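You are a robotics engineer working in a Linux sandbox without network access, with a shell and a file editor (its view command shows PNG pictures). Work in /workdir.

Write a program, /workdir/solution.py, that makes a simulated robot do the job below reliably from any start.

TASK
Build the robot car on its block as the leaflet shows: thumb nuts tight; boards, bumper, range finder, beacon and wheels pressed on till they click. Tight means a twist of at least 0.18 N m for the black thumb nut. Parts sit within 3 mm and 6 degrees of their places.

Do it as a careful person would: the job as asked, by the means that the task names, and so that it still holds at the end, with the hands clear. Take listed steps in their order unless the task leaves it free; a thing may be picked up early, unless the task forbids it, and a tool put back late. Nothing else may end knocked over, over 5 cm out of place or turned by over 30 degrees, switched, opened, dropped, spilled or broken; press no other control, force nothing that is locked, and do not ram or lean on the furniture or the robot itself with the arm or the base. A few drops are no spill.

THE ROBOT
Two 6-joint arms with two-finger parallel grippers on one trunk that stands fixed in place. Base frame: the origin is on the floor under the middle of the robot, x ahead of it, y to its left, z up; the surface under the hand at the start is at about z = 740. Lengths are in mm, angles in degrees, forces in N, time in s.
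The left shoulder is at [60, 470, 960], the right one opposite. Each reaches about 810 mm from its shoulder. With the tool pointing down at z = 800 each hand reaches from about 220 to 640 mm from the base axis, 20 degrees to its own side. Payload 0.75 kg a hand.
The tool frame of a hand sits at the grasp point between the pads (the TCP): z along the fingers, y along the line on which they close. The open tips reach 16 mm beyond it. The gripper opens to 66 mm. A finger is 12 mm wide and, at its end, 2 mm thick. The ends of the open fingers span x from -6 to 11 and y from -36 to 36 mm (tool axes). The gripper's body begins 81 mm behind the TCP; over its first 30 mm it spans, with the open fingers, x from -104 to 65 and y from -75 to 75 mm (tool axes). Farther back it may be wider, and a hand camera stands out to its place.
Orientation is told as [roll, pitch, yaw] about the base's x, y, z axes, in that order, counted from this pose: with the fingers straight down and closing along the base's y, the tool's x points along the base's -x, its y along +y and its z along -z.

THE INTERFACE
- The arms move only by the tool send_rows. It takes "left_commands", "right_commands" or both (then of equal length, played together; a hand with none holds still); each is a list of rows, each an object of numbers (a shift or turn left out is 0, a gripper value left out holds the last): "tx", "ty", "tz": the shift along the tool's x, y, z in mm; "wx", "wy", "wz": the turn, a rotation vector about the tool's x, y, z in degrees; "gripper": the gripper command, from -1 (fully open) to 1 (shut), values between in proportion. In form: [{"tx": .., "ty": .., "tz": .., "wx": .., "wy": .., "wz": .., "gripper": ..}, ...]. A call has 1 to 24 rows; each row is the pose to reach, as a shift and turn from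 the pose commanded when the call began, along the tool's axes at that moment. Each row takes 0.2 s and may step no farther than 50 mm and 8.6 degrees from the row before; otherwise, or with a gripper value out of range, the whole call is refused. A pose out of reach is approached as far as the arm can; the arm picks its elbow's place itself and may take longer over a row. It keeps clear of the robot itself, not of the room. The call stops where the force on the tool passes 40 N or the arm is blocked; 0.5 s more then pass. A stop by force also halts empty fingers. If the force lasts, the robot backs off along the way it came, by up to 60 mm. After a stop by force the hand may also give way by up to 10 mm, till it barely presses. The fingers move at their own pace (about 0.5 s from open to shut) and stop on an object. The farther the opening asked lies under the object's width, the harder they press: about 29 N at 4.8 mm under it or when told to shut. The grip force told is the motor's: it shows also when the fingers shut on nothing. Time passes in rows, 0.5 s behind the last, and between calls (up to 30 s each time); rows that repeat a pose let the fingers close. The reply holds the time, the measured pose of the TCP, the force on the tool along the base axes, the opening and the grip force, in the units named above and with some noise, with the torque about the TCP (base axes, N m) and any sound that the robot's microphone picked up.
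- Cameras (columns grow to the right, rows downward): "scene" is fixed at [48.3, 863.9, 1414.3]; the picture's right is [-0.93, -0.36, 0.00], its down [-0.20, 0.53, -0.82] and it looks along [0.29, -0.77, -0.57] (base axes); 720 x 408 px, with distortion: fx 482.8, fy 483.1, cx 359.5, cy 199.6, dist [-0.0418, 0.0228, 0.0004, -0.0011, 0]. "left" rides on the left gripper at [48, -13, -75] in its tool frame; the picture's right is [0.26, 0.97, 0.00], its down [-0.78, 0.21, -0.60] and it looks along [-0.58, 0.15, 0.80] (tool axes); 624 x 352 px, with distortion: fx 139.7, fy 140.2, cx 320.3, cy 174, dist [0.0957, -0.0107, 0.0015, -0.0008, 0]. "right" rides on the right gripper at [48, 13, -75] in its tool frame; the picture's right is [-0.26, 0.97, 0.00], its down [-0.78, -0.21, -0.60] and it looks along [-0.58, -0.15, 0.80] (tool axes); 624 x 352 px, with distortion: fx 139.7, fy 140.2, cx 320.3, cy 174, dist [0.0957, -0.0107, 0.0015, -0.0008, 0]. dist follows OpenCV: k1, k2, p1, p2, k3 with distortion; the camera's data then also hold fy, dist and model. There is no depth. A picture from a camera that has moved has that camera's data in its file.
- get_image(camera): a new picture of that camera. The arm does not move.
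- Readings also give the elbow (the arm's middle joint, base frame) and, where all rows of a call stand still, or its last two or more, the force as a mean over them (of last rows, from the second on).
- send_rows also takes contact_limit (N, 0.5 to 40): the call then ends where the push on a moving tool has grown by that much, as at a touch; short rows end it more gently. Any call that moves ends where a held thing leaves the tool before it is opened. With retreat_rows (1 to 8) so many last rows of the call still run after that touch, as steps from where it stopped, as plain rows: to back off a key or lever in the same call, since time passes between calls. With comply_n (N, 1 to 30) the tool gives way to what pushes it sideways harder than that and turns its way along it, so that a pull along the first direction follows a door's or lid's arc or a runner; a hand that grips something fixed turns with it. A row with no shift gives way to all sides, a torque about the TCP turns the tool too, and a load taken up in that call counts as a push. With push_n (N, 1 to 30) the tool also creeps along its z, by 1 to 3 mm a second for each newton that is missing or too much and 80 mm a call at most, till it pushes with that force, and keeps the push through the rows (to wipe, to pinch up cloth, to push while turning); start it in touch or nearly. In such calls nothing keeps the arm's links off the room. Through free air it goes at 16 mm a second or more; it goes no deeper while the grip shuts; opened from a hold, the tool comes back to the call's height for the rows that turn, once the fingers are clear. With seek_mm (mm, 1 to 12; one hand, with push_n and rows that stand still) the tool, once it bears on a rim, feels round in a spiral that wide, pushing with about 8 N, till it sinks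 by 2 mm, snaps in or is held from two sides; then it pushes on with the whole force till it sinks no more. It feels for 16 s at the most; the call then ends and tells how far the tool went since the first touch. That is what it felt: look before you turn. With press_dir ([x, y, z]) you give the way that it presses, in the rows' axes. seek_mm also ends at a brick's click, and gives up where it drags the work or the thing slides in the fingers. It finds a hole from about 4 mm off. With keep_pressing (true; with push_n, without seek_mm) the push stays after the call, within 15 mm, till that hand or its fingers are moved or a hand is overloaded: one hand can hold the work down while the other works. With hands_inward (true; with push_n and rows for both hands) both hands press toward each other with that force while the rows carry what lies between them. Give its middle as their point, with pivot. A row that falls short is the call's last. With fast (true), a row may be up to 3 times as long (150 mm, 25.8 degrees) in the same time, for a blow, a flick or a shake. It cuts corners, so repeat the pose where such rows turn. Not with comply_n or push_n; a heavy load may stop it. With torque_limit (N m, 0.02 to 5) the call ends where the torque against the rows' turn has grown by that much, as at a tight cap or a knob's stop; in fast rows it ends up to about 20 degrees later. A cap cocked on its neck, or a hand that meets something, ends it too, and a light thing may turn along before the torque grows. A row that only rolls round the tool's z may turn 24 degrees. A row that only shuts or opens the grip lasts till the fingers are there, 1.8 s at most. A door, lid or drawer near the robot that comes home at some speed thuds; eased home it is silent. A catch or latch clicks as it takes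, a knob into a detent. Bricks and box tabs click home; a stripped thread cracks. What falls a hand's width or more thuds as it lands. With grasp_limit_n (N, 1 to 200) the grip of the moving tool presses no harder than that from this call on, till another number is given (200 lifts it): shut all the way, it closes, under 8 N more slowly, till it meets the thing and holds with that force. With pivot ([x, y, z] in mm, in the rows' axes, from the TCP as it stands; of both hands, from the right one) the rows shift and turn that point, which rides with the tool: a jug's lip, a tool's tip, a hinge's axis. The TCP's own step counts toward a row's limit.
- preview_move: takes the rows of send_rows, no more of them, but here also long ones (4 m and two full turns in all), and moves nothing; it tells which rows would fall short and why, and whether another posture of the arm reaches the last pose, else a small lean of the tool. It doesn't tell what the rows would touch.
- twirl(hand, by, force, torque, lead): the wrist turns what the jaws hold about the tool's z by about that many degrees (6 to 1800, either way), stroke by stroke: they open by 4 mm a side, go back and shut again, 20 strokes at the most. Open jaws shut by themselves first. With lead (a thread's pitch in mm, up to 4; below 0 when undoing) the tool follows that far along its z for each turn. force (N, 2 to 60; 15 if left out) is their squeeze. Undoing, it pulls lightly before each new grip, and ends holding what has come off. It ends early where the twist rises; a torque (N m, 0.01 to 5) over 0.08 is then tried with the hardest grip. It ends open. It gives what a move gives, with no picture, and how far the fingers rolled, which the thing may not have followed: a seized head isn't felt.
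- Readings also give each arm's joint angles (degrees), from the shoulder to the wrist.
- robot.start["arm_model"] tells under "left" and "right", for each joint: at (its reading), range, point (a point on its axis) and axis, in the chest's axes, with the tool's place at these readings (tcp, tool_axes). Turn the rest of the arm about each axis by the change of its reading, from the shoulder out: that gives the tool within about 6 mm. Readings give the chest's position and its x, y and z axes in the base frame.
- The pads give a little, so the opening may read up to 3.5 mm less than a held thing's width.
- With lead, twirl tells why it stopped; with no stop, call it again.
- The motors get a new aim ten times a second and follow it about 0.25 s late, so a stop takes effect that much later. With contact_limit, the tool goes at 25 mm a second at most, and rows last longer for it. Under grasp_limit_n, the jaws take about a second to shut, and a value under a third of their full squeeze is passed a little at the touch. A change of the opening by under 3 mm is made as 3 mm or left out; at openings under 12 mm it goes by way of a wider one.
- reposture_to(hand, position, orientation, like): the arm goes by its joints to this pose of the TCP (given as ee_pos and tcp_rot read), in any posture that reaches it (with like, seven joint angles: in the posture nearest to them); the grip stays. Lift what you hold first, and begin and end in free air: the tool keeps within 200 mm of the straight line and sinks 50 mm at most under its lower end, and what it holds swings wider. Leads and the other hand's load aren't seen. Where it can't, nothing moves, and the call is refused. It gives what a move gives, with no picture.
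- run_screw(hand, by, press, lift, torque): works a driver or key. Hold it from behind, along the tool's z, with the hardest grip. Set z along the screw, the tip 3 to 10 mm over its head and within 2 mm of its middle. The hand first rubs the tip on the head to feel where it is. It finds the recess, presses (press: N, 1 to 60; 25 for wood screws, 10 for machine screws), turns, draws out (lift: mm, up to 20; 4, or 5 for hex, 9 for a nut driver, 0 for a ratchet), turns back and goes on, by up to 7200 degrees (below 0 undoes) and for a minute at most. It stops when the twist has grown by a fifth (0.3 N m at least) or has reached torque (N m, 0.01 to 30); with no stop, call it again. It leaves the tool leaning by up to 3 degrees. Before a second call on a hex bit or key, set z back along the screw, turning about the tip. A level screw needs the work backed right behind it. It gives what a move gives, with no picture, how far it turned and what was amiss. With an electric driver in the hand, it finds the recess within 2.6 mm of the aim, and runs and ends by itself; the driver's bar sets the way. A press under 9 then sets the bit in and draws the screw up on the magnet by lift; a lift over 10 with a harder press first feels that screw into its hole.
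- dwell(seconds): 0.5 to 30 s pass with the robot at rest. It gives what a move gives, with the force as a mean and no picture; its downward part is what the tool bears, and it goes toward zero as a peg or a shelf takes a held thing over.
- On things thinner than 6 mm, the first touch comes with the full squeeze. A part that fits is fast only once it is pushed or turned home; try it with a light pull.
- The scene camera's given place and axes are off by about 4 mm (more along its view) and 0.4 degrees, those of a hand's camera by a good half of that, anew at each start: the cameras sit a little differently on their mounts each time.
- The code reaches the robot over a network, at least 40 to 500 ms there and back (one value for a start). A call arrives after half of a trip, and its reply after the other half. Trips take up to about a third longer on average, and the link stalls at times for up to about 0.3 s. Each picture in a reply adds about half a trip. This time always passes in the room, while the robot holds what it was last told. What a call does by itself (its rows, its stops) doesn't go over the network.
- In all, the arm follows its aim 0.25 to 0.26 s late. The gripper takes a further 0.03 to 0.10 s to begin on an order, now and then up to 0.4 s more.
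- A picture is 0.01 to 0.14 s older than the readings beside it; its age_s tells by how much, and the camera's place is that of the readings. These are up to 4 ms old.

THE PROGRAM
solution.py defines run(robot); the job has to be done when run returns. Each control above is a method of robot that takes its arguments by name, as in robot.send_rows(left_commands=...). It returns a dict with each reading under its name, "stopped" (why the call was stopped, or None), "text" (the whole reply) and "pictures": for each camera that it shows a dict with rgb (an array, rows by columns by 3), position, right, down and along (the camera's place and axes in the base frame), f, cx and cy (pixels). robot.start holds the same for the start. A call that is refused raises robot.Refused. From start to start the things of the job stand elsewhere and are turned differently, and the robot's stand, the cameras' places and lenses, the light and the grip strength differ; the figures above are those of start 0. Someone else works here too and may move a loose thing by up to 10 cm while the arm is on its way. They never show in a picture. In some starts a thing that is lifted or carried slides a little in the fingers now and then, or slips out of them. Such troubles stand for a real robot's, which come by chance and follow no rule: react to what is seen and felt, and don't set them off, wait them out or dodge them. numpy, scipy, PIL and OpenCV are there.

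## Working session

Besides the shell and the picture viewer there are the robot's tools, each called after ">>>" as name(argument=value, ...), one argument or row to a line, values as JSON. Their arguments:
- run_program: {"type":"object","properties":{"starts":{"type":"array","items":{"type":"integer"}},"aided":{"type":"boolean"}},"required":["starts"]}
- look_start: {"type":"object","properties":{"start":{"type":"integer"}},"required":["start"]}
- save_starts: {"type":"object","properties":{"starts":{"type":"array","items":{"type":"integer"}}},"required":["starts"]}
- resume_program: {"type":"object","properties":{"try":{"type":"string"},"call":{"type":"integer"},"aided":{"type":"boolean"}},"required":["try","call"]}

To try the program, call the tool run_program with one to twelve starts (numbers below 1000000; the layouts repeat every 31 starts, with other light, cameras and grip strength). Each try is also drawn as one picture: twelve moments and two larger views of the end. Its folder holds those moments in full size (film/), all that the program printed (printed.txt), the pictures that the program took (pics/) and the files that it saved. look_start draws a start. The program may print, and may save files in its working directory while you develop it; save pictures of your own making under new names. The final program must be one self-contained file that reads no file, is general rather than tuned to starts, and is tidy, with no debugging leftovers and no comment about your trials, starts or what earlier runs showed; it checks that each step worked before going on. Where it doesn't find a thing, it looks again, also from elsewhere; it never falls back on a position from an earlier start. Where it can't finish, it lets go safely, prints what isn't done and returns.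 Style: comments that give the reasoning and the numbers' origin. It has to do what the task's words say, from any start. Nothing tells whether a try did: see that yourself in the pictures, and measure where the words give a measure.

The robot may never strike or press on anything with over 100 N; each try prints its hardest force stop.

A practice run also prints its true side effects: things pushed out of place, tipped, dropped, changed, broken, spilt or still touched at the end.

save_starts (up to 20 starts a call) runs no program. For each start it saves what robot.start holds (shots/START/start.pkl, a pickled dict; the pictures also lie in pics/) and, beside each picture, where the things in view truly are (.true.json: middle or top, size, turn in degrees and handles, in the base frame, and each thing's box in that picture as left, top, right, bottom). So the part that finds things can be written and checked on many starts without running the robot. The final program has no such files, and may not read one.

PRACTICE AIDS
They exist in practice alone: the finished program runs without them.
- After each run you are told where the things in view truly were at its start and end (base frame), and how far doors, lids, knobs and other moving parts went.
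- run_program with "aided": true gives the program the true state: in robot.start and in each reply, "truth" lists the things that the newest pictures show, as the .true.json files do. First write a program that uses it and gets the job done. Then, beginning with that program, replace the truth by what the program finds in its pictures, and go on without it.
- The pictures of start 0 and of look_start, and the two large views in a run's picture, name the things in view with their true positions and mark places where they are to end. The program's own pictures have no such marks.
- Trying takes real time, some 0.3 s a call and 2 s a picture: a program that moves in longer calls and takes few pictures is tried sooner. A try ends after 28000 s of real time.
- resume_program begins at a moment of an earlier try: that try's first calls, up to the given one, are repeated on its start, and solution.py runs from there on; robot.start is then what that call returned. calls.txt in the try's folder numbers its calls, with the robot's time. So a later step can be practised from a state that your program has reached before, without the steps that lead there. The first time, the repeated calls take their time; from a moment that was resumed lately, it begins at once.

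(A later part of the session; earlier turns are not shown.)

>>> run_program(
  starts=[24,29,30,57],
)

```text
start 24: the program ran to its end; ended at 1493 s after 680 calls; force stops 5, the hardest at 40 N; side effects: none; picture: runs/079_start24/film.png
truly, at the start (base frame, mm): drive motor middle [626.0, 95.0, 751.0], turned -171.0 degrees; drive motor middle [619.0, -99.0, 751.0], turned 13.0 degrees; motor clamp middle [387.0, 177.0, 749.0], turned 114.0 degrees; cell pack middle [270.0, 67.0, 755.0], turned -73.0 degrees; short spacer middle [544.0, 272.0, 746.0], turned -90.0 degrees; long spacer middle [554.0, -88.0, 760.0], turned -109.0 degrees; car deck middle [564.0, -387.0, 771.0], turned -78.0 degrees; purple battery middle [258.0, 276.0, 763.0], turned 75.0 degrees; kit wheel middle [641.0, 214.0, 773.0], turned 90.0 degrees; kit wheel middle [635.0, -192.0, 773.0], turned 73.0 degrees; driver board middle [596.0, 303.0, 755.0], turned -107.0 degrees; bumper middle [540.0, 175.0, 750.0], turned -43.0 degrees; black thumb nut middle [543.0, -143.0, 747.0], turned 44.0 degrees; black thumb nut middle [331.0, -157.0, 747.0], turned 76.0 degrees; kit breadboard middle [363.0, 63.0, 745.0], turned -112.0 degrees; controller board middle [507.0, -249.0, 750.0], turned 136.0 degrees
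truly, at the end (base frame, mm): drive motor middle [620.0, 44.0, 795.0], turned 172.0 degrees; drive motor middle [619.0, -46.0, 795.0], turned 11.0 degrees; motor clamp middle [637.0, -1.0, 810.0], turned 91.0 degrees; cell pack middle [567.0, 0.0, 799.0], turned -90.0 degrees; short spacer middle [638.0, 0.0, 817.0], turned -67.0 degrees; car deck middle [562.0, 0.0, 835.0], turned -90.0 degrees; purple battery middle [258.0, 276.0, 763.0], turned 75.0 degrees; kit wheel middle [641.0, 214.0, 773.0], turned 90.0 degrees; kit wheel middle [635.0, -192.0, 773.0], turned 73.0 degrees; driver board middle [521.0, 0.0, 799.0], turned -90.0 degrees; bumper middle [458.0, 0.0, 794.0], turned -90.0 degrees; black thumb nut middle [487.0, 0.0, 835.0], turned -10.0 degrees; black thumb nut middle [637.0, 0.0, 837.0], turned -97.0 degrees; kit breadboard middle [363.0, 63.0, 745.0], turned -112.0 degrees; controller board middle [507.0, -249.0, 750.0], turned 136.0 degrees; range finder middle [476.0, -151.0, 749.0], turned -97.0 degrees
The front nut took a twist of 0.33 N m.
Trouble: the right arm was stopped (stopped in row 8 (right hand): the force on the tool passed its limit at 40 N (the readings are from after the stop); the commanded pose is now the measured one).
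Trouble: the jaws missed the rear nut.
Trouble: the right arm was stopped (stopped in row 8 (right hand): the force on the tool passed its limit at 40 N (the readings are from after the stop); the commanded pose is now the measured one).
Trouble: the right arm was stopped (stopped in row 8 (right hand): the force on the tool passed its limit at 40 N (the readings are from after the stop); the commanded pose is now the measured one).
Stopped: the rear nut isn't tight.
Not done: rear nut, controller board, breadboard, battery, beacon, range finder, left wheel, right wheel.

start 29: the program ran to its end; ended at 1786 s after 716 calls; force stops 2, the hardest at 40 N; side effects: none; picture: runs/079_start29/film.png
truly, at the start (base frame, mm): drive motor middle [664.0, 162.0, 751.0], turned 179.0 degrees; drive motor middle [624.0, -121.0, 751.0], turned -15.0 degrees; motor clamp middle [402.0, 122.0, 749.0], turned 97.0 degrees; cell pack middle [540.0, 308.0, 755.0], turned 2.0 degrees; short spacer middle [352.0, -85.0, 746.0], turned 74.0 degrees; long spacer middle [460.0, -115.0, 760.0], turned -143.0 degrees; car deck middle [587.0, -411.0, 771.0], turned -96.0 degrees; purple battery middle [679.0, 380.0, 763.0], turned -25.0 degrees; kit wheel middle [659.0, 226.0, 773.0], turned 76.0 degrees; kit wheel middle [530.0, -108.0, 773.0], turned 121.0 degrees; driver board middle [749.0, 283.0, 755.0], turned 153.0 degrees; bumper middle [461.0, 417.0, 750.0], turned 18.0 degrees; black thumb nut middle [455.0, 175.0, 747.0], turned 162.0 degrees; black thumb nut middle [391.0, -324.0, 747.0], turned -105.0 degrees; kit breadboard middle [394.0, -170.0, 745.0], turned -51.0 degrees; controller board middle [517.0, -226.0, 750.0], turned -89.0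 degrees
truly, at the end (base frame, mm): drive motor middle [620.0, 45.0, 795.0], turned 164.0 degrees; drive motor middle [620.0, -45.0, 795.0], turned 22.0 degrees; motor clamp middle [637.0, 0.0, 810.0], turned 90.0 degrees; cell pack middle [568.0, 0.0, 799.0], turned -90.0 degrees; car deck middle [562.0, 0.0, 835.0], turned -90.0 degrees; purple battery middle [679.0, 380.0, 763.0], turned -25.0 degrees; kit wheel middle [659.0, 226.0, 773.0], turned 76.0 degrees; kit wheel middle [530.0, -108.0, 773.0], turned 121.0 degrees; driver board middle [522.0, 0.0, 799.0], turned -90.0 degrees; bumper middle [459.0, 0.0, 794.0], turned -90.0 degrees; black thumb nut middle [488.0, 0.0, 835.0], turned -164.0 degrees; black thumb nut middle [638.0, 0.0, 837.0], turned -133.0 degrees; kit breadboard middle [394.0, -170.0, 745.0], turned -51.0 degrees; controller board middle [517.0, -226.0, 750.0], turned -89.0 degrees; range finder middle [313.0, -199.0, 749.0], turned -109.0 degrees; beacon middle [695.0, -142.0, 749.0], turned -9.0 degrees
The front nut took a twist of 0.30 N m.
Trouble: the jaws missed the rear nut.
Trouble: the jaws missed the rear nut.
Trouble: the right arm was stopped (stopped in row 9 (right hand): the force on the tool passed its limit at 40 N (the readings are from after the stop); the commanded pose is now the measured one).
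Trouble: the jaws missed the rear nut.
Stopped: the rear nut isn't tight.
Not done: rear nut, controller board, breadboard, battery, beacon, range finder, left wheel, right wheel.

start 30: the program ran to its end; ended at 3809 s after 1867 calls; force stops 0; side effects: none; picture: runs/079_start30/film.png
truly, at the start (base frame, mm): drive motor middle [620.0, 71.0, 751.0], turned 164.0 degrees; drive motor middle [646.0, -158.0, 751.0], turned 27.0 degrees; motor clamp middle [464.0, 80.0, 749.0], turned -2.0 degrees; cell pack middle [279.0, 199.0, 755.0], turned 42.0 degrees; short spacer middle [439.0, 287.0, 746.0], turned -21.0 degrees; long spacer middle [360.0, 165.0, 760.0], turned -26.0 degrees; car deck middle [433.0, -454.0, 771.0], turned -72.0 degrees; purple battery middle [525.0, 411.0, 763.0], turned 88.0 degrees; kit wheel middle [616.0, 147.0, 773.0], turned 76.0 degrees; kit wheel middle [505.0, -273.0, 773.0], turned 107.0 degrees; driver board middle [555.0, 220.0, 755.0], turned -41.0 degrees; bumper middle [586.0, 17.0, 750.0], turned -4.0 degrees; black thumb nut middle [363.0, 68.0, 747.0], turned 56.0 degrees; black thumb nut middle [335.0, 8.0, 747.0], turned -97.0 degrees; kit breadboard middle [265.0, -185.0, 745.0], turned 14.0 degrees; controller board middle [455.0, -178.0, 750.0], turned -68.0 degrees
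truly, at the end (base frame, mm): drive motor middle [570.0, -4.0, 800.0], turned -93.0 degrees; drive motor middle [570.0, -96.0, 795.0], turned 89.0 degrees; motor clamp middle [588.0, -51.0, 812.0], turned -90.0 degrees; cell pack middle [518.0, -51.0, 799.0], turned 90.0 degrees; short spacer middle [588.0, -51.0, 820.0], turned -141.0 degrees; car deck middle [512.0, -51.0, 836.0], turned -90.0 degrees; purple battery middle [613.0, -52.0, 854.0], turned -90.0 degrees; kit wheel middle [614.0, 156.0, 773.0], turned -43.0 degrees; kit wheel middle [505.0, -273.0, 773.0], turned 107.0 degrees; bumper middle [409.0, -51.0, 794.0], turned -90.0 degrees; black thumb nut middle [588.0, -51.0, 838.0], turned 60.0 degrees; black thumb nut middle [438.0, -51.0, 836.0], turned 22.0 degrees; kit breadboard middle [476.0, -51.0, 833.0], turned -90.0 degrees; controller board middle [539.0, -53.0, 840.0], turned -91.0 degrees; range finder middle [408.0, -52.0, 841.0], turned -90.0 degrees; beacon middle [437.0, -82.0, 843.0], turned -88.0 degrees
The front nut took a twist of 0.36 N m.
Trouble: the rear nut sits 3 mm high or askew.
The rear nut took a twist of 0.27 N m.
Trouble: the left wheel doesn't click.
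Trouble: the left wheel doesn't click.
Trouble: the left wheel doesn't click.
Trouble: the left wheel doesn't click.
Trouble: the left wheel doesn't click.
Trouble: the left wheel doesn't click.
Trouble: the left wheel doesn't click.
Trouble: the left wheel doesn't click.
Stopped: the left wheel couldn't be fitted.
Not done: left wheel, right wheel.

start 57: the program ran to its end; ended at 3321 s after 1589 calls; force stops 0; side effects: none; picture: runs/079_start57/film.png
truly, at the start (base frame, mm): drive motor middle [651.0, 211.0, 751.0], turned 161.0 degrees; drive motor middle [569.0, -98.0, 751.0], turned 15.0 degrees; motor clamp middle [727.0, 283.0, 749.0], turned 175.0 degrees; cell pack middle [311.0, 187.0, 755.0], turned 30.0 degrees; short spacer middle [566.0, 302.0, 746.0], turned 172.0 degrees; long spacer middle [370.0, 7.0, 760.0], turned -63.0 degrees; car deck middle [580.0, -299.0, 771.0], turned -85.0 degrees; purple battery middle [612.0, 411.0, 763.0], turned -44.0 degrees; kit wheel middle [548.0, 144.0, 773.0], turned 103.0 degrees; kit wheel middle [567.0, -181.0, 773.0], turned 74.0 degrees; driver board middle [443.0, 364.0, 755.0], turned 60.0 degrees; bumper middle [546.0, 254.0, 750.0], turned 165.0 degrees; black thumb nut middle [384.0, -295.0, 747.0], turned 169.0 degrees; black thumb nut middle [663.0, -142.0, 747.0], turned -118.0 degrees; kit breadboard middle [416.0, 211.0, 745.0], turned 12.0 degrees; controller board middle [296.0, -117.0, 750.0], turned 9.0 degrees
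truly, at the end (base frame, mm): drive motor middle [620.0, 95.0, 795.0], turned -44.0 degrees; drive motor middle [620.0, 5.0, 795.0], turned -62.0 degrees; motor clamp middle [638.0, 50.0, 809.0], turned -123.0 degrees; cell pack middle [568.0, 51.0, 799.0], turned 90.0 degrees; car deck middle [563.0, 50.0, 834.0], turned -90.0 degrees; purple battery middle [664.0, 50.0, 850.0], turned -91.0 degrees; kit wheel middle [642.0, 120.0, 795.0], turned -179.0 degrees; kit wheel middle [642.0, -19.0, 795.0], turned 1.0 degrees; driver board middle [522.0, 50.0, 799.0], turned -90.0 degrees; bumper middle [459.0, 51.0, 794.0], turned -90.0 degrees; black thumb nut middle [488.0, 50.0, 835.0], turned 87.0 degrees; black thumb nut middle [638.0, 50.0, 834.0], turned -132.0 degrees; kit breadboard middle [527.0, 50.0, 832.0], turned -90.0 degrees; controller board middle [590.0, 49.0, 837.0], turned -90.0 degrees; range finder middle [459.0, 50.0, 842.0], turned -90.0 degrees; beacon middle [488.0, 20.0, 844.0], turned -166.0 degrees
Trouble: the motor clamp sits 4 mm high or askew.
Trouble: the driver board doesn't click.
Trouble: the car isn't where it was.
The front nut took a twist of 0.37 N m.
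The rear nut took a twist of 0.29 N m.
The car is built.
```

```bash
cd /workdir && cat dev/s.sh; ls runs/079_start24 | head -50; grep -n "stroke\|TROUBLE" runs/079_start24/notes.txt | head -20
```

```text
#!/bin/bash
# summary of the runs with this prefix (default: newest)
p=${1:-$(ls /workdir/runs | tail -1 | cut -c1-3)}
for d in /workdir/runs/${p}*; do echo "== $(basename $d) $(grep checkpoint $d/notes.txt | tail -1)"; grep -E "TROUBLE|FAILED|DONE|SLID|^room|^travel|FLIP|STRAYED|RIVAL|^lies" $d/notes.txt | cut -c1-140
awk '/^peck/{n++} /^placed/{printf "%s:%d ", substr($2,1,5), n; n=0} END{print ""}' $d/notes.txt; done
calls.txt
cp108.pkl
cp128.pkl
cp149.pkl
cp184.pkl
cp225.pkl
cp248.pkl
cp269.pkl
cp303.pkl
cp427.pkl
cp47.pkl
cp68.pkl
film
film.png
log.txt
moves.pkl
notes.txt
ov0049.jpg
ov0051.jpg
ov0058.jpg
ov0060.jpg
ov0062.jpg
ov0068.jpg
ov0071.jpg
ov0073.jpg
ov0081.jpg
ov0084.jpg
ov0089.jpg
ov0091.jpg
ov0093.jpg
ov0097.jpg
ov0100.jpg
ov0102.jpg
ov0108.jpg
ov0111.jpg
ov0113.jpg
ov0118.jpg
ov0120.jpg
ov0122.jpg
ov0128.jpg
ov0132.jpg
ov0134.jpg
ov0139.jpg
ov0141.jpg
ov0143.jpg
ov0149.jpg
ov0151.jpg
ov0153.jpg
ov0162.jpg
ov0164.jpg
205:stroke right 36.00 -252 -372 5.99
284:stroke right 48.00 -308 -336 5.95
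322:TROUBLE the right arm was stopped (stopped in row 8 (right hand): the force on the tool passed its limit at 40 N (the readings are from after the stop); the commanded pose is now the measured one)
324:stroke right 48.00 -312 -332 3.46
327:TROUBLE the jaws missed the rear nut
329:stroke right 48.00 -312 -332 3.46
332:TROUBLE the right arm was stopped (stopped in row 8 (right hand): the force on the tool passed its limit at 40 N (the readings are from after the stop); the commanded pose is now the measured one)
334:stroke right 48.00 -312 -332 3.41
345:TROUBLE the right arm was stopped (stopped in row 8 (right hand): the force on the tool passed its limit at 40 N (the readings are from after the stop); the commanded pose is now the measured one)
```

```bash
cd /workdir && awk '/stroke/{c++} c>=2' runs/079_start24/notes.txt | cut -c1-220 | head -70
```

```text
stroke right 48.00 -308 -336 5.95
car 0.57
28 None 5.95 24.20 [0.14] [ 0.22 -0.29 -4.22]
28 None 5.87 24.50 [0.12] [0.99 0.   3.04]
28 None 5.79 24.50 [0.11] [ 0.11 -0.38 -0.76]
28 None 5.72 24.60 [0.14] [ 0.53 -0.45  1.91]
28 None 5.64 24.10 [0.11] [-1.88 -1.   -7.18]
28 None 5.56 24.20 [0.11] [1.22 0.26 5.53]
28 None 5.48 24.50 [0.12] [-0.71 -0.62 -1.56]
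28 None 5.41 24.60 [0.08] [ 0.67 -0.08  2.64]
28 None 5.33 24.10 [0.11] [-2.39 -1.25 -7.48]
28 None 5.25 24.20 [0.11] [1.21 0.14 5.57]
28 None 5.17 24.50 [0.13] [ 0.47 -0.4   0.8 ]
car 0.40
28 None 5.09 24.50 [0.12] [-0.37 -0.96 -1.44]
28 None 5.02 24.50 [0.09] [ 0.27 -0.05  0.62]
28 None 4.94 24.60 [0.1] [ 0.28 -0.51  0.79]
28 stopped in row 8 (right hand): the force on the tool passed its limit  4.86 24.70 [nan] [ 0.48 -1.17 -2.63]
36 None 4.86 31.60 [-0.02 -0.08  0.12] [-3.81  0.35 -2.44]
36 None 4.86 31.60 [0.   0.03 0.09] [-3.99  1.98 -2.32]
36 None 4.86 24.10 [0.   0.01 0.14] [-1.64 -0.92 -4.82]
36 None 4.78 24.00 [0.05 0.09 0.11] [-4.42 -1.77 -8.87]
36 None 4.71 24.10 [0.04 0.05 0.11] [-1.63 -0.49 -5.1 ]
36 None 4.63 24.00 [ 0.04 -0.05  0.11] [-2.51 -1.3  -8.24]
36 None 4.55 24.20 [-0.02  0.05  0.13] [1.45 0.72 6.65]
36 None 4.47 24.50 [0.04 0.11 0.13] [ 0.14 -1.07  0.87]
36 None 4.39 24.20 [0.05  nan 0.13] [-0.29 -0.9  -1.77]
36 None 4.32 24.20 [-0.01  0.08  0.13] [ 0.46 -0.44  1.59]
36 None 4.24 24.40 [ 0.05  0.06 -0.05] [ 0.63 -0.46  0.83]
36 None 4.16 24.20 [0.06 0.08 0.17] [-0.84 -0.36 -2.84]
36 None 4.08 24.50 [ 0.02 -0.02  0.12] [0.62 0.1  1.84]
36 None 4.01 24.70 [0.01 0.05 0.14] [ 0.69 -0.31  0.68]
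36 None 3.93 24.80 [-0.02  0.03  0.12] [-0.13 -1.32 -2.87]
36 None 3.85 24.80 [0.05 0.06 0.15] [ 0.81 -0.4   2.15]
36 None 3.77 24.60 [0.01 0.04 0.06] [0.64 0.02 1.54]
36 None 3.69 24.80 [0.02 0.02 0.11] [-0.64 -1.2  -3.  ]
36 None 3.62 24.80 [0.03 0.06 0.12] [ 0.18 -1.37  0.27]
36 None 3.54 24.70 [ 0.04  0.09 -0.03] [ 0.69 -1.09  0.29]
TROUBLE the right arm was stopped (stopped in row 8 (right hand): the force on the tool passed its limit at 40 N (the readings are from after the stop); the commanded pose is now the measured one)
chassis? [0.61 0.61 0.61] [ 0.04  0.2  -0.08  0.14  0.02  0.17] 
stroke right 48.00 -312 -332 3.46
car 0.50
20 stopped in row 8 (right hand): the held thing left the tool; the comma 3.46 0.00 [nan] [-15.37   8.02 -15.2 ]
TROUBLE the jaws missed the rear nut
chassis? [0.62 0.62 0.62] [-0.01  0.31 -0.09  0.19  0.03  0.22] 
stroke right 48.00 -312 -332 3.46
car 0.54
20 None 3.46 24.80 [0.08] [1.39 0.52 2.13]
TROUBLE the right arm was stopped (stopped in row 8 (right hand): the force on the tool passed its limit at 40 N (the readings are from after the stop); the commanded pose is now the measured one)
chassis? [0.62 0.62 0.62] [ 0.03  0.22 -0.09  0.22 -0.01  0.09] 
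stroke right 48.00 -312 -332 3.41
car 0.53
20 None 3.41 24.80 [0.08] [ 0.75  0.18 -0.24]
20 None 3.35 24.60 [0.09] [ 0.39 -0.02  0.12]
20 None 3.29 24.20 [0.05] [ 0.17 -0.1   0.53]
20 None 3.24 24.70 [0.07] [0.79 0.27 0.77]
20 None 3.18 24.60 [0.06] [-0.3  -0.31 -0.92]
20 None 3.13 23.80 [0.14] [-2.7  -1.37 -9.45]
20 None 3.07 24.00 [0.06] [-0.44 -0.57 -7.01]
20 None 3.02 23.90 [0.09] [-2.52 -1.05 -9.5 ]
20 None 2.96 24.80 [0.12] [1.84 0.83 6.12]
TROUBLE the right arm was stopped (stopped in row 8 (right hand): the force on the tool passed its limit at 40 N (the readings are from after the stop); the commanded pose is now the measured one)
chassis? [0.62 0.62 0.62] [ 0.03  0.22 -0.1   0.22  0.01  0.1 ] 
FAILED the rear nut isn't tight 
```

```bash
cd /workdir && awk '/stroke/{c++} c>=2' runs/079_start29/notes.txt | cut -c1-220 | head -60
```

```text
stroke right 48.00 -308 -340 5.82
car 0.59
32 None 5.82 24.40 [0.12] [-0.53 -0.42 -0.37]
32 None 5.73 24.10 [0.16] [ 0.88 -0.11 -1.48]
32 None 5.64 24.10 [0.18] [1.2  0.56 3.24]
32 None 5.55 24.10 [0.17] [-1.31 -0.13 -7.71]
32 None 5.46 24.10 [0.15] [2.32 0.88 6.52]
32 None 5.37 24.10 [0.17] [-1.4  -1.08 -6.41]
32 None 5.28 24.60 [0.15] [ 0.58 -0.25  5.49]
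32 None 5.20 24.10 [0.16] [-1.55 -1.38 -6.82]
32 None 5.11 24.40 [0.13] [2.07 0.2  6.86]
car 0.52
32 None 5.02 24.10 [-0.14] [-1.64 -1.36 -6.07]
32 None 4.93 24.60 [0.17] [0.69 0.61 6.21]
32 None 4.84 23.90 [0.21] [-3.54 -1.6  -8.65]
32 None 4.75 24.10 [0.22] [-2.21 -1.39 -7.18]
32 None 4.66 24.60 [0.12] [2.45 1.93 5.89]
32 None 4.57 24.10 [0.11] [-0.88 -1.16 -5.59]
32 None 4.48 24.40 [0.16] [0.64 0.54 4.82]
32 None 4.40 24.40 [0.2] [0.58 0.09 2.18]
32 None 4.31 24.10 [0.15] [-1.88 -1.54 -8.03]
car 0.55
32 None 4.22 24.40 [0.17] [-0.16 -0.22  6.  ]
32 None 4.13 24.40 [0.15] [-1.57 -0.59 -2.5 ]
32 None 4.04 24.40 [0.17] [0.93 0.32 3.93]
32 None 3.95 24.40 [0.17] [-1.09 -0.95 -3.04]
32 None 3.86 24.60 [0.18] [-0.04 -0.33  2.31]
32 None 3.77 24.40 [0.17] [-0.19 -0.46  0.68]
32 None 3.68 0.00 [0.17] [  6.69 -11.69  -3.29]
TROUBLE the jaws missed the rear nut
chassis? [0.65 0.65 0.65] [ 0.01  0.07 -0.01  0.1  -0.05  0.05] 
stroke right 48.00 -308 -340 3.68
car 0.56
32 None 3.68 24.80 [0.19] [ 0.53 -0.13  1.5 ]
32 None 3.60 24.80 [0.17] [-0.63 -0.61 -2.23]
32 None 3.51 24.80 [0.16] [1.   0.2  2.36]
32 None 3.42 24.10 [0.13] [ 4.09 -1.99  3.76]
32 None 3.33 24.10 [0.14] [ 0.78 -0.19  1.69]
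32 None 3.24 24.10 [0.17] [-1.19 -0.8  -4.11]
32 None 3.15 24.10 [0.12] [ 1.15 -0.49  2.55]
32 None 3.06 24.10 [0.11] [ 0.25 -0.45  1.39]
32 None 2.97 24.10 [0.15] [-1.72 -0.97 -4.26]
car 0.54
32 None 2.88 24.10 [0.15] [-0.66 -0.75  1.23]
32 None 2.80 24.10 [0.17] [ 0.38 -0.2   2.11]
32 None 2.71 24.10 [0.14] [ 0.71 -1.26  0.88]
32 None 2.62 0.00 [0.16] [-2.69 -0.05 -8.19]
TROUBLE the jaws missed the rear nut
chassis? [0.66 0.66 0.66] [ 0.03  0.05  0.02 -0.   -0.07  0.06] 
stroke right 48.00 -308 -340 2.62
car 0.57
32 None 2.62 24.40 [-0.2] [ 0.11 -0.13  1.06]
32 None 2.53 24.40 [0.17] [ 0.06 -0.17  1.72]
32 None 2.44 24.10 [0.2] [-0.14 -0.07  0.43]
32 None 2.35 24.10 [0.14] [-0.24 -0.75  0.26]
32 None 2.26 24.10 [0.15] [ 0.47 -0.43 -0.13]
32 stopped in row 2 (right hand): the torque grew by the amount asked; th 2.17 24.10 [nan] [ 0.32  0.04 -1.06]
36 None 2.17 31.30 [-0.03  0.02  0.15] [-4.14  0.14 -5.04]
36 None 2.17 31.30 [ 0.    0.11 -0.05] [-5.15  0.9  -5.06]
36 None 2.17 23.70 [0.02 0.11 0.14] [-2.68 -1.37 -9.56]
```

```bash
cd /workdir && sed -n '/def relax/,$p' src/e_arm.py
```

```text
    def relax(self, kept=0.0):
        """Stop pushing but for what is kept, without moving: the joints' friction holds the arm on either side
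        of this aim. Near its full reach it would jerk if the aim jumped there."""
        if np.abs(self.aim - self.q).max() > 6.5:      # from about 7 degrees on the robot gives up an aim, untold
            self.anchor()
        goal = self.balanced() + kept
        self.send([*np.linspace(self.aim, goal, 2 + int(4 * self.rows(self.aim, goal)))[1:], goal])

    def anchor(self, tries=3):
        """Make the commanded pose known again: rows count from it, and no reading tells it.
        Right beside the robot's own body that is refused; then the hand moves off it first."""
        self.aim = self.balanced()
        T = forward(self.side, self.aim)
        angles = Rotation.from_matrix(T[:3, :3] @ DOWN).as_euler("xyz", degrees=True)
        try:
            self.read(self.call("reposture_to", hand=self.side, position=T[:3, 3].tolist(), orientation=angles.tolist(),
                                like=list(map(float, self.reply[self.side + "_joint angles"]))))
        except Failed:
            if tries == 1:
                raise
            away = dict(zip(("tx", "ty", "tz"), ((8, 0, 12) @ T[:3, :3]).tolist()))
            self.read(self.call("send_rows", **{self.side + "_commands": [away, away]}))
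            self.anchor(tries - 1)

    def rows(self, a, b):
        """How many rows the tool needs between two sets of joint angles."""
        six = step_of(inverse(forward(self.side, a)) @ forward(self.side, b))
        return max(norm(six[:3]) / ROW_SHIFT, norm(six[3:]) / ROW_TURN)

    def halves(self, a, b):
        """The aims that lead from a to b, with each step halved till it is 96 % of a row at most."""
        return [b] if self.rows(a, b) < 1.07 else self.halves(a, (a + b) / 2) + self.halves((a + b) / 2, b)

    def send(self, aims, width=None, **options):
        """Send joint aims as rows. Returns why the robot stopped, or None."""
        aims = [q for a, b in zip([self.aim, *aims], aims) for q in self.halves(a, b)]
        for first in range(0, len(aims), MOST_ROWS):
            part, origin = aims[first:first + MOST_ROWS], inverse(forward(self.side, self.aim))
            rows = [dict(zip(("tx", "ty", "tz", "wx", "wy", "wz"), step_of(origin @ forward(self.side, q)).tolist()))
                    for q in part]
            if width is not None:
                for row in rows:
                    row["gripper"] = float(np.clip(1 - 2 * width / FULLY_OPEN, -1, 1))
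            self.read(self.call("send_rows", **{self.side + "_commands": rows}, **options))
            self.aim = np.array(part[-1])
            if stopped := self.reply["stopped"] or ("out of reach" if "out of reach" in self.reply["text"] else None):
                self.anchor()
                return stopped
        return None

    def follow(self, path, pace=1.0, width=None, free=True, **options):
        """Run through a list of joint readings, easing in and out. In free air, learn from the end."""
        path = np.vstack([path[0], np.clip(path[1:], *LIMITS)])
        rows = [max(self.rows(a, b), *np.abs(b - a) / JOINT_PACE, 1e-6) for a, b in zip(path, path[1:])]
        times = np.r_[0, np.cumsum(rows)] / (0.9 * pace)
        count = int(np.ceil(times[-1] + min(2.5, 1.5 * times[-1])))
        speed = np.minimum(3, np.minimum(np.arange(1, count + 1), np.arange(count, 0, -1)))
        at = np.cumsum(speed) / speed.sum() * times[-1]
        aims, last, way = [] if width is None else [self.aim], self.q, np.zeros(6)      # the jaws move first
        ahead = self.aim - self.q
        for q in np.array([np.interp(at, times, joint) for joint in path.T]).T:
            moves = np.abs(q - last) > 0.04
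            way = np.where(moves, np.sign(q - last), way)
            ahead = np.where(moves, self.trailing(q, way) @ self.lag, ahead)
            last = np.where(moves, q, last)
            aims.append(np.minimum(last + ahead, HIGHEST + (6, 0.3, 6, 6, 5, 6)))
        travel = norm((path[-1] - path[0])[:5])
        self.lag_covariance += np.diag((LAG_SPREAD * (1, 0.4)).ravel() ** 2) * (0.01 + travel / 100)
        stopped = self.send(aims + aims[-1:], width, **options)
        if free and not stopped:
            if np.abs(self.aim - self.balanced()).max() > 5:      # friction makes 3 degrees at most
                self.anchor()
                return "it ended far off its aim"
            self.learn_lag(way)
        return stopped

    def learn_lag(self, way):
        """Each joint that has moved now trails its aim by its sag and half its dead band."""
        moved = np.nonzero(way)[0]
        H = self.trailing(self.q, way)[moved]
        to_joints = np.linalg.inv(twists(self.side, self.q))[moved] * SCATTER
        S = H @ self.lag_covariance @ H.T + to_joints @ to_joints.T + np.eye(len(moved)) * 0.06 ** 2
        gain = self.lag_covariance @ H.T @ np.linalg.inv(S)
        surprise = (self.aim - self.q)[moved] - H @ self.lag
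        if surprise @ np.linalg.solve(S, surprise) < 25:          # else something was touched
            self.lag += gain @ surprise
            self.lag_covariance -= gain @ H @ self.lag_covariance

    def trailing(self, q, way):
        """The matrix that turns the lag's twelve numbers into degrees at each joint."""
        points, _, T = links(self.side, q)
        masses = np.array([points[2], points[3], T[:3, 3] - 130 * T[:3, 2]]) - points[0]
        lever = (masses @ turn(Z * q[0])[:, 0]) @ (0.6, 0.55, 1.0) / 1000      # 1 near the full reach
        rows = np.c_[np.ones(6), way]
        rows[1] *= lever, 0.17 + 0.83 * lever
        return block_diag(*rows)

    def motions(self, q, point):
        """The shift of a point of the room that rides with the tool, and the turn, per degree of each joint."""
        points, axes, _ = links(self.side, q + self.error[:6])
        return np.r_[np.radians(np.cross(axes, point - self.error[6:9] - points)).T, axes.T]

    def bearing(self, q, point, force):
        """How far beyond q the joints have to aim for the tool to push with a force at a point."""
        return np.degrees(np.degrees(self.motions(q, point)[:3].T @ force / 1000) / STIFFNESS)

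    def arc(self, goal, start=None):
        """The path on which all joints turn evenly."""
        return np.linspace(self.q if start is None else self.joints(start), self.joints(goal), 16)

    def line(self, goal, start=None):
        """The path on which the tool goes straight."""
        start = self.true_pose(self.q) if start is None else start
        six = step_of(inverse(start) @ goal)
        return np.array([self.joints(start @ step(six * share)) for share in np.linspace(0, 1, 12)])

    def miss(self, goal, point=(0, 0, 0)):
        """How far a point of the tool is from where it would be at the goal, in the room's axes."""
        return apply(goal, point) - apply(self.tool.T, point)

    def settle(self, goal, tolerance=(0.3, 0.3, 0.6), point=(0, 0, 0), tries=6, free=True):
        for _ in range(tries):
            if norm(self.miss(goal, point) / tolerance) < 1 and norm(turn_of(inverse(goal) @ self.tool.T)) < 0.7:
                return True
            if self.follow(self.line(goal), 0.4, free=free):
                return False
        return norm(self.miss(goal, point) / tolerance) < 1

    def grip(self, width, **options):
        return self.send([self.aim], width, **options)
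```

```bash
cd /workdir && bash dev/s.sh 079_start30; grep -n -i "motor" runs/079_start30/notes.txt | cut -c1-160 | head -40; sed -n '/^def moves/,/^def /p' dev/lib.py
```

```text
== 079_start30 == checkpoint 1039 range finder
lies bumper True 1.50 [270.  24. 750.] [0. 0. 1.] 0.08
TROUBLE the rear nut sits 3 mm high or askew
lies rear nut True 1.45 [571. -46. 840.] [ 0.05 -0.    1.  ] 92.38
FLIP -54.63
TROUBLE the left wheel doesn't click
lies left wheel True 1.20 [600. 154. 772.] [-0.21  0.    0.98] -0.17
TROUBLE the left wheel doesn't click
lies left wheel True 1.19 [598. 152. 772.] [ 0.21 -0.    0.98] -0.22
TROUBLE the left wheel doesn't click
lies left wheel True 1.20 [599. 151. 772.] [-0.41  0.    0.91] -0.39
TROUBLE the left wheel doesn't click
lies left wheel True 1.18 [599. 152. 772.] [0. 0. 1.] -0.13
SLID left wheel 0.50 [0.7 0.7] [0.1  0.05 1.27 1.78 4.72 2.31] 25.80
room -0.24 [-50.6   59.75  54.5   72.36  39.83 -97.3 ]
room -0.24 [-50.6   59.71  54.55  72.34  39.82 -97.29]
room 0.28 [-50.53  59.23  55.61  73.37  39.08 -98.27]
room 0.28 [-50.52  59.28  55.54  73.34  39.09 -98.23]
TROUBLE the left wheel doesn't click
lies left wheel True 1.17 [593. 158. 772.] [-0.  0.  1.] -0.05
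SLID left wheel 0.19 [0.64 0.66] [ 0.6  -0.01 -0.28  0.6   5.02  3.33] 25.80
room 0.33 [-50.1   61.92  46.37  58.    44.49 -82.8 ]
room 0.33 [-50.1   61.83  46.55  58.07  44.41 -82.91]
room 0.33 [-50.1   61.79  46.65  58.12  44.36 -82.97]
TROUBLE the left wheel doesn't click
lies left wheel True 1.19 [599. 153. 772.] [ 0.21 -0.    0.98] -0.30
TROUBLE the left wheel doesn't click
lies left wheel True 1.20 [599. 155. 772.] [ 0.21 -0.    0.98] -0.23
SLID left wheel 0.20 [0.29 0.79] [-0.43  0.28 -1.98  5.24 -0.97  2.46] 26.20
SLID left wheel 0.17 [0.38 0.5 ] [ 0.94 -0.19 -0.5   2.56  5.07  4.81] 26.20
room -0.98 [-49.23  64.58  40.7   52.98  46.28 -81.36]
room -0.98 [-49.25  64.6   40.68  53.03  46.27 -81.41]
room -0.98 [-49.25  64.61  40.67  53.05  46.27 -81.44]
SLID left wheel 0.20 [0.4 0.4] [ 0.37 -0.19  0.    0.88  3.96  1.71] 26.50
room -0.07 [-50.24  65.12  42.05  60.73  46.64 -90.02]
room -0.07 [-50.25  65.15  41.99  60.67  46.7  -89.95]
room 0.08 [-50.26  65.17  41.95  60.63  46.74 -89.9 ]
room -0.11 [-50.28  65.56  40.95  59.85  47.4  -88.85]
room -0.29 [-50.44  65.56  41.15  60.79  47.59 -91.07]
room -0.29 [-50.44  65.6   41.11  60.81  47.6  -91.08]
room -0.19 [-50.43  65.81  40.62  60.45  47.87 -90.64]
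room -0.19 [-50.43  65.78  40.7   60.52  47.84 -90.72]
TROUBLE the left wheel doesn't click
FAILED the left wheel couldn't be fitted 
left:1 right:1 cell:1 motor:1 long:3 short:1 deck:1 front:1 front:0 rear:2 rear:4 rear:0 batte:3 
11:find right motor 0.34 [ 630. -154.  751.] 25
12:find motor clamp 0.58 [448.  84. 749.] 88
13:find left motor 0.46 [604.  75. 751.] -15
23:leg left motor left 10.86 True lean [42, 42] [-27.    0.   14.5] slant 0 
24:there? left motor 0.53 else 0.54 0.74 2.40
27:gripping left motor [0.9  0.68 0.1 ]
37:placed left motor 0.44 else 0.47 [ 3.66 -0.52 -1.65] -0.23
38:== checkpoint 66 left motor
39:leg right motor right 5.05 True lean [30, 30] [ 4.  0. 14.] slant 0 
40:there? right motor 0.50 else 0.23 0.72 7.93
43:gripping right motor [-0.07 -0.4   0.26]
53:placed right motor 0.50 else 0.51 [ 0.87  0.95 -0.26] 0.92
54:== checkpoint 86 right motor
70:leg motor clamp left 11.49 False lean [6, 6] [0. 0. 7.] slant 0 
71:there? motor clamp 0.49 else 0.50 0.01 0.05
74:gripping motor clamp [ 0.61  1.17 -0.3 ]
79:leg motor clamp right 7.60 True lean [42, 42] [0. 0. 7.] slant 0 
80:there? motor clamp 0.38 else 0.38 0.02 0.01
83:gripping motor clamp [-0.29  0.32  0.58]
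92:placed motor clamp 0.31 else 0.29 [-0.89 -0.22 -1.75] 0.18
93:== checkpoint 143 motor clamp
171:  #345 see 0.64/50 motor 0.18 tool [0.1 -0.2 0.1 -0.0 -0.0 -0.0] part [0.1 -0.0 0.0 -0.0 -0.1 0.0]
172:  #347 see 0.54/51 motor 0.19 tool [0.0 0.1 0.0 -0.0 -0.0 0.0] part [0.0 -0.0 0.0 -0.0 -0.1 0.0]
175:  #350 see 0.37/38 motor 0.11 tool [0.1 -0.3 -0.3 -0.0 -0.0 0.0] part [-0.1 0.0 -0.1 -0.0 0.6 0.0]
```

```bash
cd /workdir && sed -n 23,38p runs/079_start30/notes.txt | cut -c1-200; sed -n 79,93p runs/079_start30/notes.txt | cut -c1-200; sed -n '/def pecks/,/def click_in/p;/def verify/,/def tighten/p' src/j_build.py; sed -n 1,16p src/j_build.py; ls runs/079_start30 | grep "ov00[4-9]"
```

```text
leg left motor left 10.86 True lean [42, 42] [-27.    0.   14.5] slant 0 
there? left motor 0.53 else 0.54 0.74 2.40
  #49 see 0.52/102 chass 0.44 tool [-0.6 0.1 0.5 -0.5 -0.2 -0.2] part [1.2 1.8 0.0 0.0 -0.0 1.9]
  #51 see 0.49/116 chass 0.28 tool [0.0 -0.1 -0.0 -0.0 0.0 0.0] part [0.1 0.6 0.0 0.0 -0.0 -0.4]
gripping left motor [0.9  0.68 0.1 ]
width 15.60 18.20
short by [ 0.42 -1.18  2.95]
  #56 see 0.54/104 chass 0.39 tool [0.1 0.0 0.0 -0.0 0.0 0.0] part [0.1 0.2 0.2 -0.1 -0.7 0.2]
  #58 see 0.49/99 chass 0.50 tool [0.2 -0.4 0.1 -0.0 -0.0 -0.0] part [-0.1 0.0 -0.1 -0.0 0.0 0.0]
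  #60 see 0.46/97 chass 0.49 tool [-0.0 -0.0 -0.0 0.0 -0.0 -0.0] part [-0.0 0.0 -0.1 -0.0 0.1 0.0]
peck [0 0 0] [-1.35 -0.63 -0.26]
lowered -0.27
  #66 see 0.43/83 chass 0.56 tool [0.2 0.2 -0.2 -0.0 0.0 -0.0] part [0.1 -0.4 -0.0 0.0 0.0 -0.2]
car 0.55
placed left motor 0.44 else 0.47 [ 3.66 -0.52 -1.65] -0.23
== checkpoint 66 left motor
leg motor clamp right 7.60 True lean [42, 42] [0. 0. 7.] slant 0 
there? motor clamp 0.38 else 0.38 0.02 0.01
  #127 see 0.39/207 chass 0.45 tool [-0.1 -0.0 -0.0 -0.0 -0.0 0.0] part [0.0 0.1 0.0 -0.0 -0.0 0.0]
  #129 see 0.36/255 block 0.02 tool [-0.1 0.1 0.0 -0.0 -0.0 -0.0] part [0.2 -0.2 0.0 -0.0 -0.0 -0.3]
gripping motor clamp [-0.29  0.32  0.58]
width 21.10 22.40
  #133 see 0.31/278 block 0.18 tool [-0.1 -0.1 -0.1 -0.0 -0.0 0.0] part [0.0 -0.7 0.5 0.1 -0.2 -0.4]
  #135 see 0.32/269 chass 0.42 tool [-0.6 0.2 -0.1 -0.1 -0.0 -0.0] part [0.0 -0.1 0.0 -0.0 0.0 0.0]
  #137 see 0.33/258 chass 0.40 tool [-0.0 -0.0 -0.0 -0.0 -0.0 0.0] part [0.0 0.0 0.0 -0.2 0.0 -0.0]
peck [0 0 0] [-1.43 -0.08 30.34]
lowered -1.18
  #143 see 0.31/190 chass 0.41 tool [0.2 0.8 0.2 -0.1 0.1 -0.0] part [0.7 0.9 -0.1 0.0 0.0 0.2]
car 0.45
placed motor clamp 0.31 else 0.29 [-0.89 -0.22 -1.75] 0.18
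== checkpoint 143 motor clamp
    def pecks(self, arm, seat, mouth=(0, 0, 0)):
        """Lower the held part again and again, each time a little beside, and yield where its mouth
        has got to. Sliding it about on the rim instead would drag the chassis along."""
        part = arm.held
        axes, entry = np.c_[X, np.cross(part.out, X), part.out], part.entry

        def above(height, x=0.0, y=0.0, twist=0.0):
            yaw = np.degrees(twist / part.reach) * bool(part.period)
            return self.holding(arm, shifted(seat @ flat(0, 0, 0, yaw), axes @ (x, y, height)))

        def off():
            return (apply(part.world(), mouth) - apply(seat, mouth)) @ axes

        self.travel(arm, above(entry + HOVER))
        self.watch(arm, 0.4)
        for count, beside in enumerate(PECKS):
            if not self.has_room(arm, shifted(seat, part.out * 3)):
                raise Failed(f"the {part.name} has slid too far in the jaws")
            self.go(arm, above(entry + 5, *beside), 0.25)
            if count % 3 == 0:
                self.watch(arm, 0.4)
            self.go(arm, above(max(entry - 9, -2), *beside), 0.1, free=False)
            note("peck", np.array(beside), off())
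            yield off()
            self.go(arm, above(entry + 10, *off()[:2], beside[2]), free=False)
        raise Failed(f"the {part.name} doesn't go in")

    def insert(self, arm, part, seat):
        """Only at the very end of the arm's reach does a part go in tilted."""
        goal = max([seat] + tilted(seat, MOST_TILT / 2) + tilted(seat, MOST_TILT),
                   key=lambda T: min(arm.slack(self.holding(arm, shifted(T, -Z * 2))), 1.2))
        note("TILTED", turn_of(goal @ inverse(seat)), arm.slack(self.holding(arm, shifted(goal, -Z * 2)))) if goal is not seat else None
        (self.hinge if part is self.deck else self.click_in if part.push else self.lower_in)(arm, goal)
        wide = np.vstack([apply(backed(arm.tool.T, by), hand_points(part.grip.opening)[0]) for by in (0, 20, STANDOFF)])
        spare = np.inf if clearance(self.obstacles(part), wide) > 3 else RELEASE
        self.let_go(arm, min(part.grip.opening, part.grip.width + spare), self.chassis)
        self.verify(arm, part, shifted(seat, Z * part.thread))

    def lower_in(self, arm, seat):
        """Heights are known to 2.5 mm or so; a part is in once it is 4 mm under the rim. If it sticks on a
        stud, pulling it up would lift the car, while it slides the rest of the way once it is let go."""
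        part = arm.held

        def height():
            return part.world()[2, 3] - seat[2, 3]

        for off in self.pecks(arm, seat):
            if off[2] < max(part.entry - 4, part.thread + 3.5):
                home = shifted(seat, (*off[:2], part.thread - 3))
                self.go(arm, self.holding(arm, home), 0.2, free=False)
                note("lowered", height())
                if height() < part.thread + 4:
                    return
                self.watch(arm)               # it may have slid up in the jaws instead
                note("seen at", height())
                if height() < part.entry - 4:
                    return self.go(arm, self.holding(arm, home), 0.2, free=False)

    def click_in(self, arm, seat):
    def verify(self, arm, part, seat):
        """A part is in its seat if it has clicked, or unless it clearly shows to be somewhere else.
        One picture can mislead along its view, so a doubt is settled from round about."""
        def misfit(views, nodes):
            part.T = home
            part.expect(IN_SEAT, pose(part.centre()))
            seated = fit(views, nodes, [part], [part])[part][0]
            part.T = released
            elsewhere = self.jostle(part, views, nodes)
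            shift = apply(part.T, part.middle) - apply(seat, part.middle)
            yaw = np.radians(turn_of(inverse(seat) @ part.T)[2]) * bool(part.period)
            note("placed", part.name, seated, "else", elsewhere, shift, np.degrees(yaw))
            off = max(shift[2], norm(shift) / 2, abs(yaw) * part.reach)
            return off * clearly_better(elsewhere, max(seated, 0.75 * AGREES))

        seat = inverse(self.chassis.T) @ part.twin(seat, part.world())
        view, released, part.T = arm.view(), part.T, seat
        part.expect(IN_SEAT, pose(part.centre()))
        car_agrees, home = self.sight_both(arm, part, view)[1], part.T
        note("car", car_agrees)
        if moved := car_agrees < 1.3 * AGREES:
            self.look_at_car()
        if not part.push and (moved or misfit([view], self.scene(arm, part)) > 2.5):
            if (off := misfit([e.view for e in self.close_looks(part, part.centre())], self.with_last(part))) > 2.5:
                raise Failed(f"the {part.name} sits {off:.0f} mm high or askew")
        part.T, part.fitted = home, True

    def tighten(self, nut):


# ----------------------------------------------------------------------------------------------
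# Building.
# ----------------------------------------------------------------------------------------------

# A part goes in from about 1 mm off, and the arm scatters by half of that.
# The third number turns it, by so many mm at its ends.
PECKS = [(0, 0, 0), (0, 0, 0), *[(*p, 0) for p in circle((0, 0), 1.1, 6)[[0, 3, 1, 4, 2, 5]]], (0, 0, 1), (0, 0, -1),
         *[(*p, k % 3 - 1) for k, p in enumerate(circle((0, 0), 2.1, 11)[np.arange(11) * 4 % 11])],
         (3.3, 0, 0), (-3.3, 0, 0), (0, 3.3, 0), (0, -3.3, 0)]
TIGHT = 0.18            # N m, from the task
MOST_TILT = 4.0         # degrees at which a part still goes into guides that leave it 2 mm
MOST_STEPS, MOST_TROUBLES = 32, 8             # for one part


ov0049.jpg
ov0051.jpg
ov0056.jpg
ov0058.jpg
ov0060.jpg
ov0066.jpg
ov0069.jpg
ov0071.jpg
ov0076.jpg
ov0078.jpg
ov0080.jpg
ov0086.jpg
ov0089.jpg
ov0091.jpg
ov0096.jpg
ov0098.jpg
```

```bash
cd /workdir && cat dev/lib.py | head -70; grep -n -i "motor" src/f_kit.py src/b_models.py
```

```text
"offline: all of src in this namespace plus viewing helpers"
import glob,re,pickle,json,time,sys,os
P=lambda v:v
for f in sorted(glob.glob('/workdir/src/*.py')): exec(compile(open(f).read(),f,'exec'))
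exec(open('/workdir/dev/harness.py').read())
from PIL import Image
def load(f): return Loader(open(f,'rb')).load()
def label(im,t):
    im=np.ascontiguousarray(im);cv2.putText(im,str(t),(3,14),0,0.45,(255,255,0),1);return im
def sheet(ims,cols,fn='/workdir/tmp/a.png'):
    h=max(i.shape[0] for i in ims);w=max(i.shape[1] for i in ims);rows=-(-len(ims)//cols);o=np.zeros((rows*h,cols*w,3),np.uint8)
    for k,i in enumerate(ims): o[k//cols*h:k//cols*h+i.shape[0],k%cols*w:k%cols*w+i.shape[1]]=i
    Image.fromarray(o).save(fn)
def pictures(run,side=None):
    o=[]
    for f in sorted(glob.glob(f'{run}/pics/*.png')):
        n,s=os.path.basename(f)[:-4].split('_')[:2]
        if s=='scene' or (side and s!=side) or not os.path.exists(f[:-3]+'json'): continue
        p=json.load(open(f[:-3]+'json'));p['rgb']=np.array(Image.open(f).convert('RGB'));p['side']=s;p['n']=int(n);o.append(p)
    return o
def start_of(k):
    class R: start=pickle.load(open(f'/workdir/shots/{k}/start.pkl','rb'))
    return R
def see(a,p,w=66): a.stand(backward(a.side,camera_pose(p)@inverse(a.told_mount)),w)
def ovs(run,ns=None,cols=4,size=300):
    run=glob.glob(f'/workdir/runs/{run}*')[0];fs=sorted(glob.glob(run+'/ov*.jpg'));fs=[f for f in fs if ns is None or int(f[-8:-4]) in ns];ims=[]
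    for f in fs:
        im=np.array(Image.open(f));k=size/max(im.shape[:2]);ims.append(label(cv2.resize(im,None,fx=k,fy=k,interpolation=cv2.INTER_AREA),f[-8:-4]))
    sheet(ims,cols)
def offline(run,n):
    class R: start=Refused=None
    os.chdir('/workdir/tmp');b=resumed(R(),run,n);os.chdir('/workdir');return b
def why(b,p,end=True,top=3):
    obs=b.obstacles(p);ghost=Node('ghost',np.eye(4),p.solids)
    for a in b.arms:
        rows=[]
        for T in p.twins(b.seat(p) if end else p.world())[::3 if p.period==0 else 1]:
            tools=T@np.array([g.T for g in p.grips]);c=strain(a,tools,p.entry+HOVER if end else LIFT);ghost.T=T
            for k in np.nonzero(np.isfinite(c))[0]:
                g=p.grips[k];pts,m=hand_points(min(g.opening,g.width+RELEASE) if end else g.opening)
                sw=np.vstack([apply(backed(tools[k],by),pts) for by in (0,20,STANDOFF)])
                r=[(clearance([o],sw,np.tile(m,3),4.),o.name) for o in obs]+[(clearance([ghost],sw,0,4.),'own')]
                rows.append((min(r),np.degrees(np.arccos(-tools[k][2,2].clip(-1,1))),tools[k][2,0]>0,apply(g.T,PINCH),c[k]))
        rows.sort(key=lambda r:-r[0][0]);print(' ',p.name,'end' if end else 'start',a.side,len(rows),' '.join(f'[{r[0][0]:.1f} {r[0][1]} lean{r[1]:.0f} up{int(r[2])} {r[3].round()} c{r[4]:.1f}]' for r in rows[:top]))
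def shot(run,n):
    "Builder and View as they were at debug picture n"
    S=pickle.load(open(glob.glob(f'/workdir/runs/{run}*/st{n}.pkl')[0],'rb'))
    class R: start=pickle.load(open('/workdir/shots/0/start.pkl','rb'))
    b=Builder(R());restore(b,S);a=[x for x in b.arms if x.side==S['side']][0]
    v=a.view(R.start['pictures'][a.side]);v.image=S['image'].astype(np.float32);return b,a,v,b.part(S['part'])
def zoom(v,nodes,c,h,size=330,edges=True):
    T=v.camera.world();z=c-T[:3,3];z/=norm(z);x=np.cross(T[:3,1],z);x/=norm(x);y=np.cross(z,x)
    a=(np.arange(size)-size/2+.5)/size*2*h;A,B=np.meshgrid(a,a);uv=v.pixels(c+A[...,None]*x+B[...,None]*y).astype(np.float32)
    im=(255*(cv2.remap(v.image,uv,None,cv2.INTER_CUBIC).clip(0,255)/255)**.7).astype(np.uint8)
    l,t=np.maximum(uv.reshape(-1,2).min(0).astype(int)-2,0);r,b=np.minimum(uv.reshape(-1,2).max(0).astype(int)+3,(WIDTH,HEIGHT));col=draw(v,nodes,(l,t,r,b),4)[0]
    col=cv2.remap(col,(uv-np.float32([l,t])+.5)*4-.5,None,cv2.INTER_LINEAR).clip(0,255).astype(np.uint8)
    if edges: g=cv2.Canny(col,10,24)>0;im[g&(np.indices(g.shape).sum(0)%4<2)]=(255,0,255)
    return im
def dry(b):
    "make sends only record"
    b.sent=[]
    for a in b.arms:
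        def snd(aims,width=None,a=a,**k):
            b.sent.append((a.side,a.aim.copy(),np.array(aims)));a.aim=np.array(aims[-1]);a.stand(a.aim.copy(),a.width if width is None else width)
        a.send=snd
    return b
def shots(pat,name,held=None,fitted=False):
    o=[]
    for f in sorted(glob.glob(f'/workdir/runs/{pat}*/st*.pkl')):
        S=pickle.load(open(f,'rb'))
src/f_kit.py:152:    motor = (pinches(Y, 18.2, [(4, 0, 14), (9, 0, 16), (-9, 0, 14), (-20, 0, 13.5), (-27, 0, 14.5), (28, 0, 17)])
src/f_kit.py:173:        Part("left motor", motor_model(1), (57.65, 42, 0), 8, motor, alike=overturn(21.6)),
src/f_kit.py:174:        Part("right motor", motor_model(-1), (57.65, -42, 0), 8, motor, alike=overturn(21.6)),
src/f_kit.py:177:        Part("motor clamp", clamp_model(), (75, 0, 17), 40, clamp, 180),
src/b_models.py:39:    for s in SIDES:                                             # motor bays and slots
src/b_models.py:86:def motor_model(s):
```

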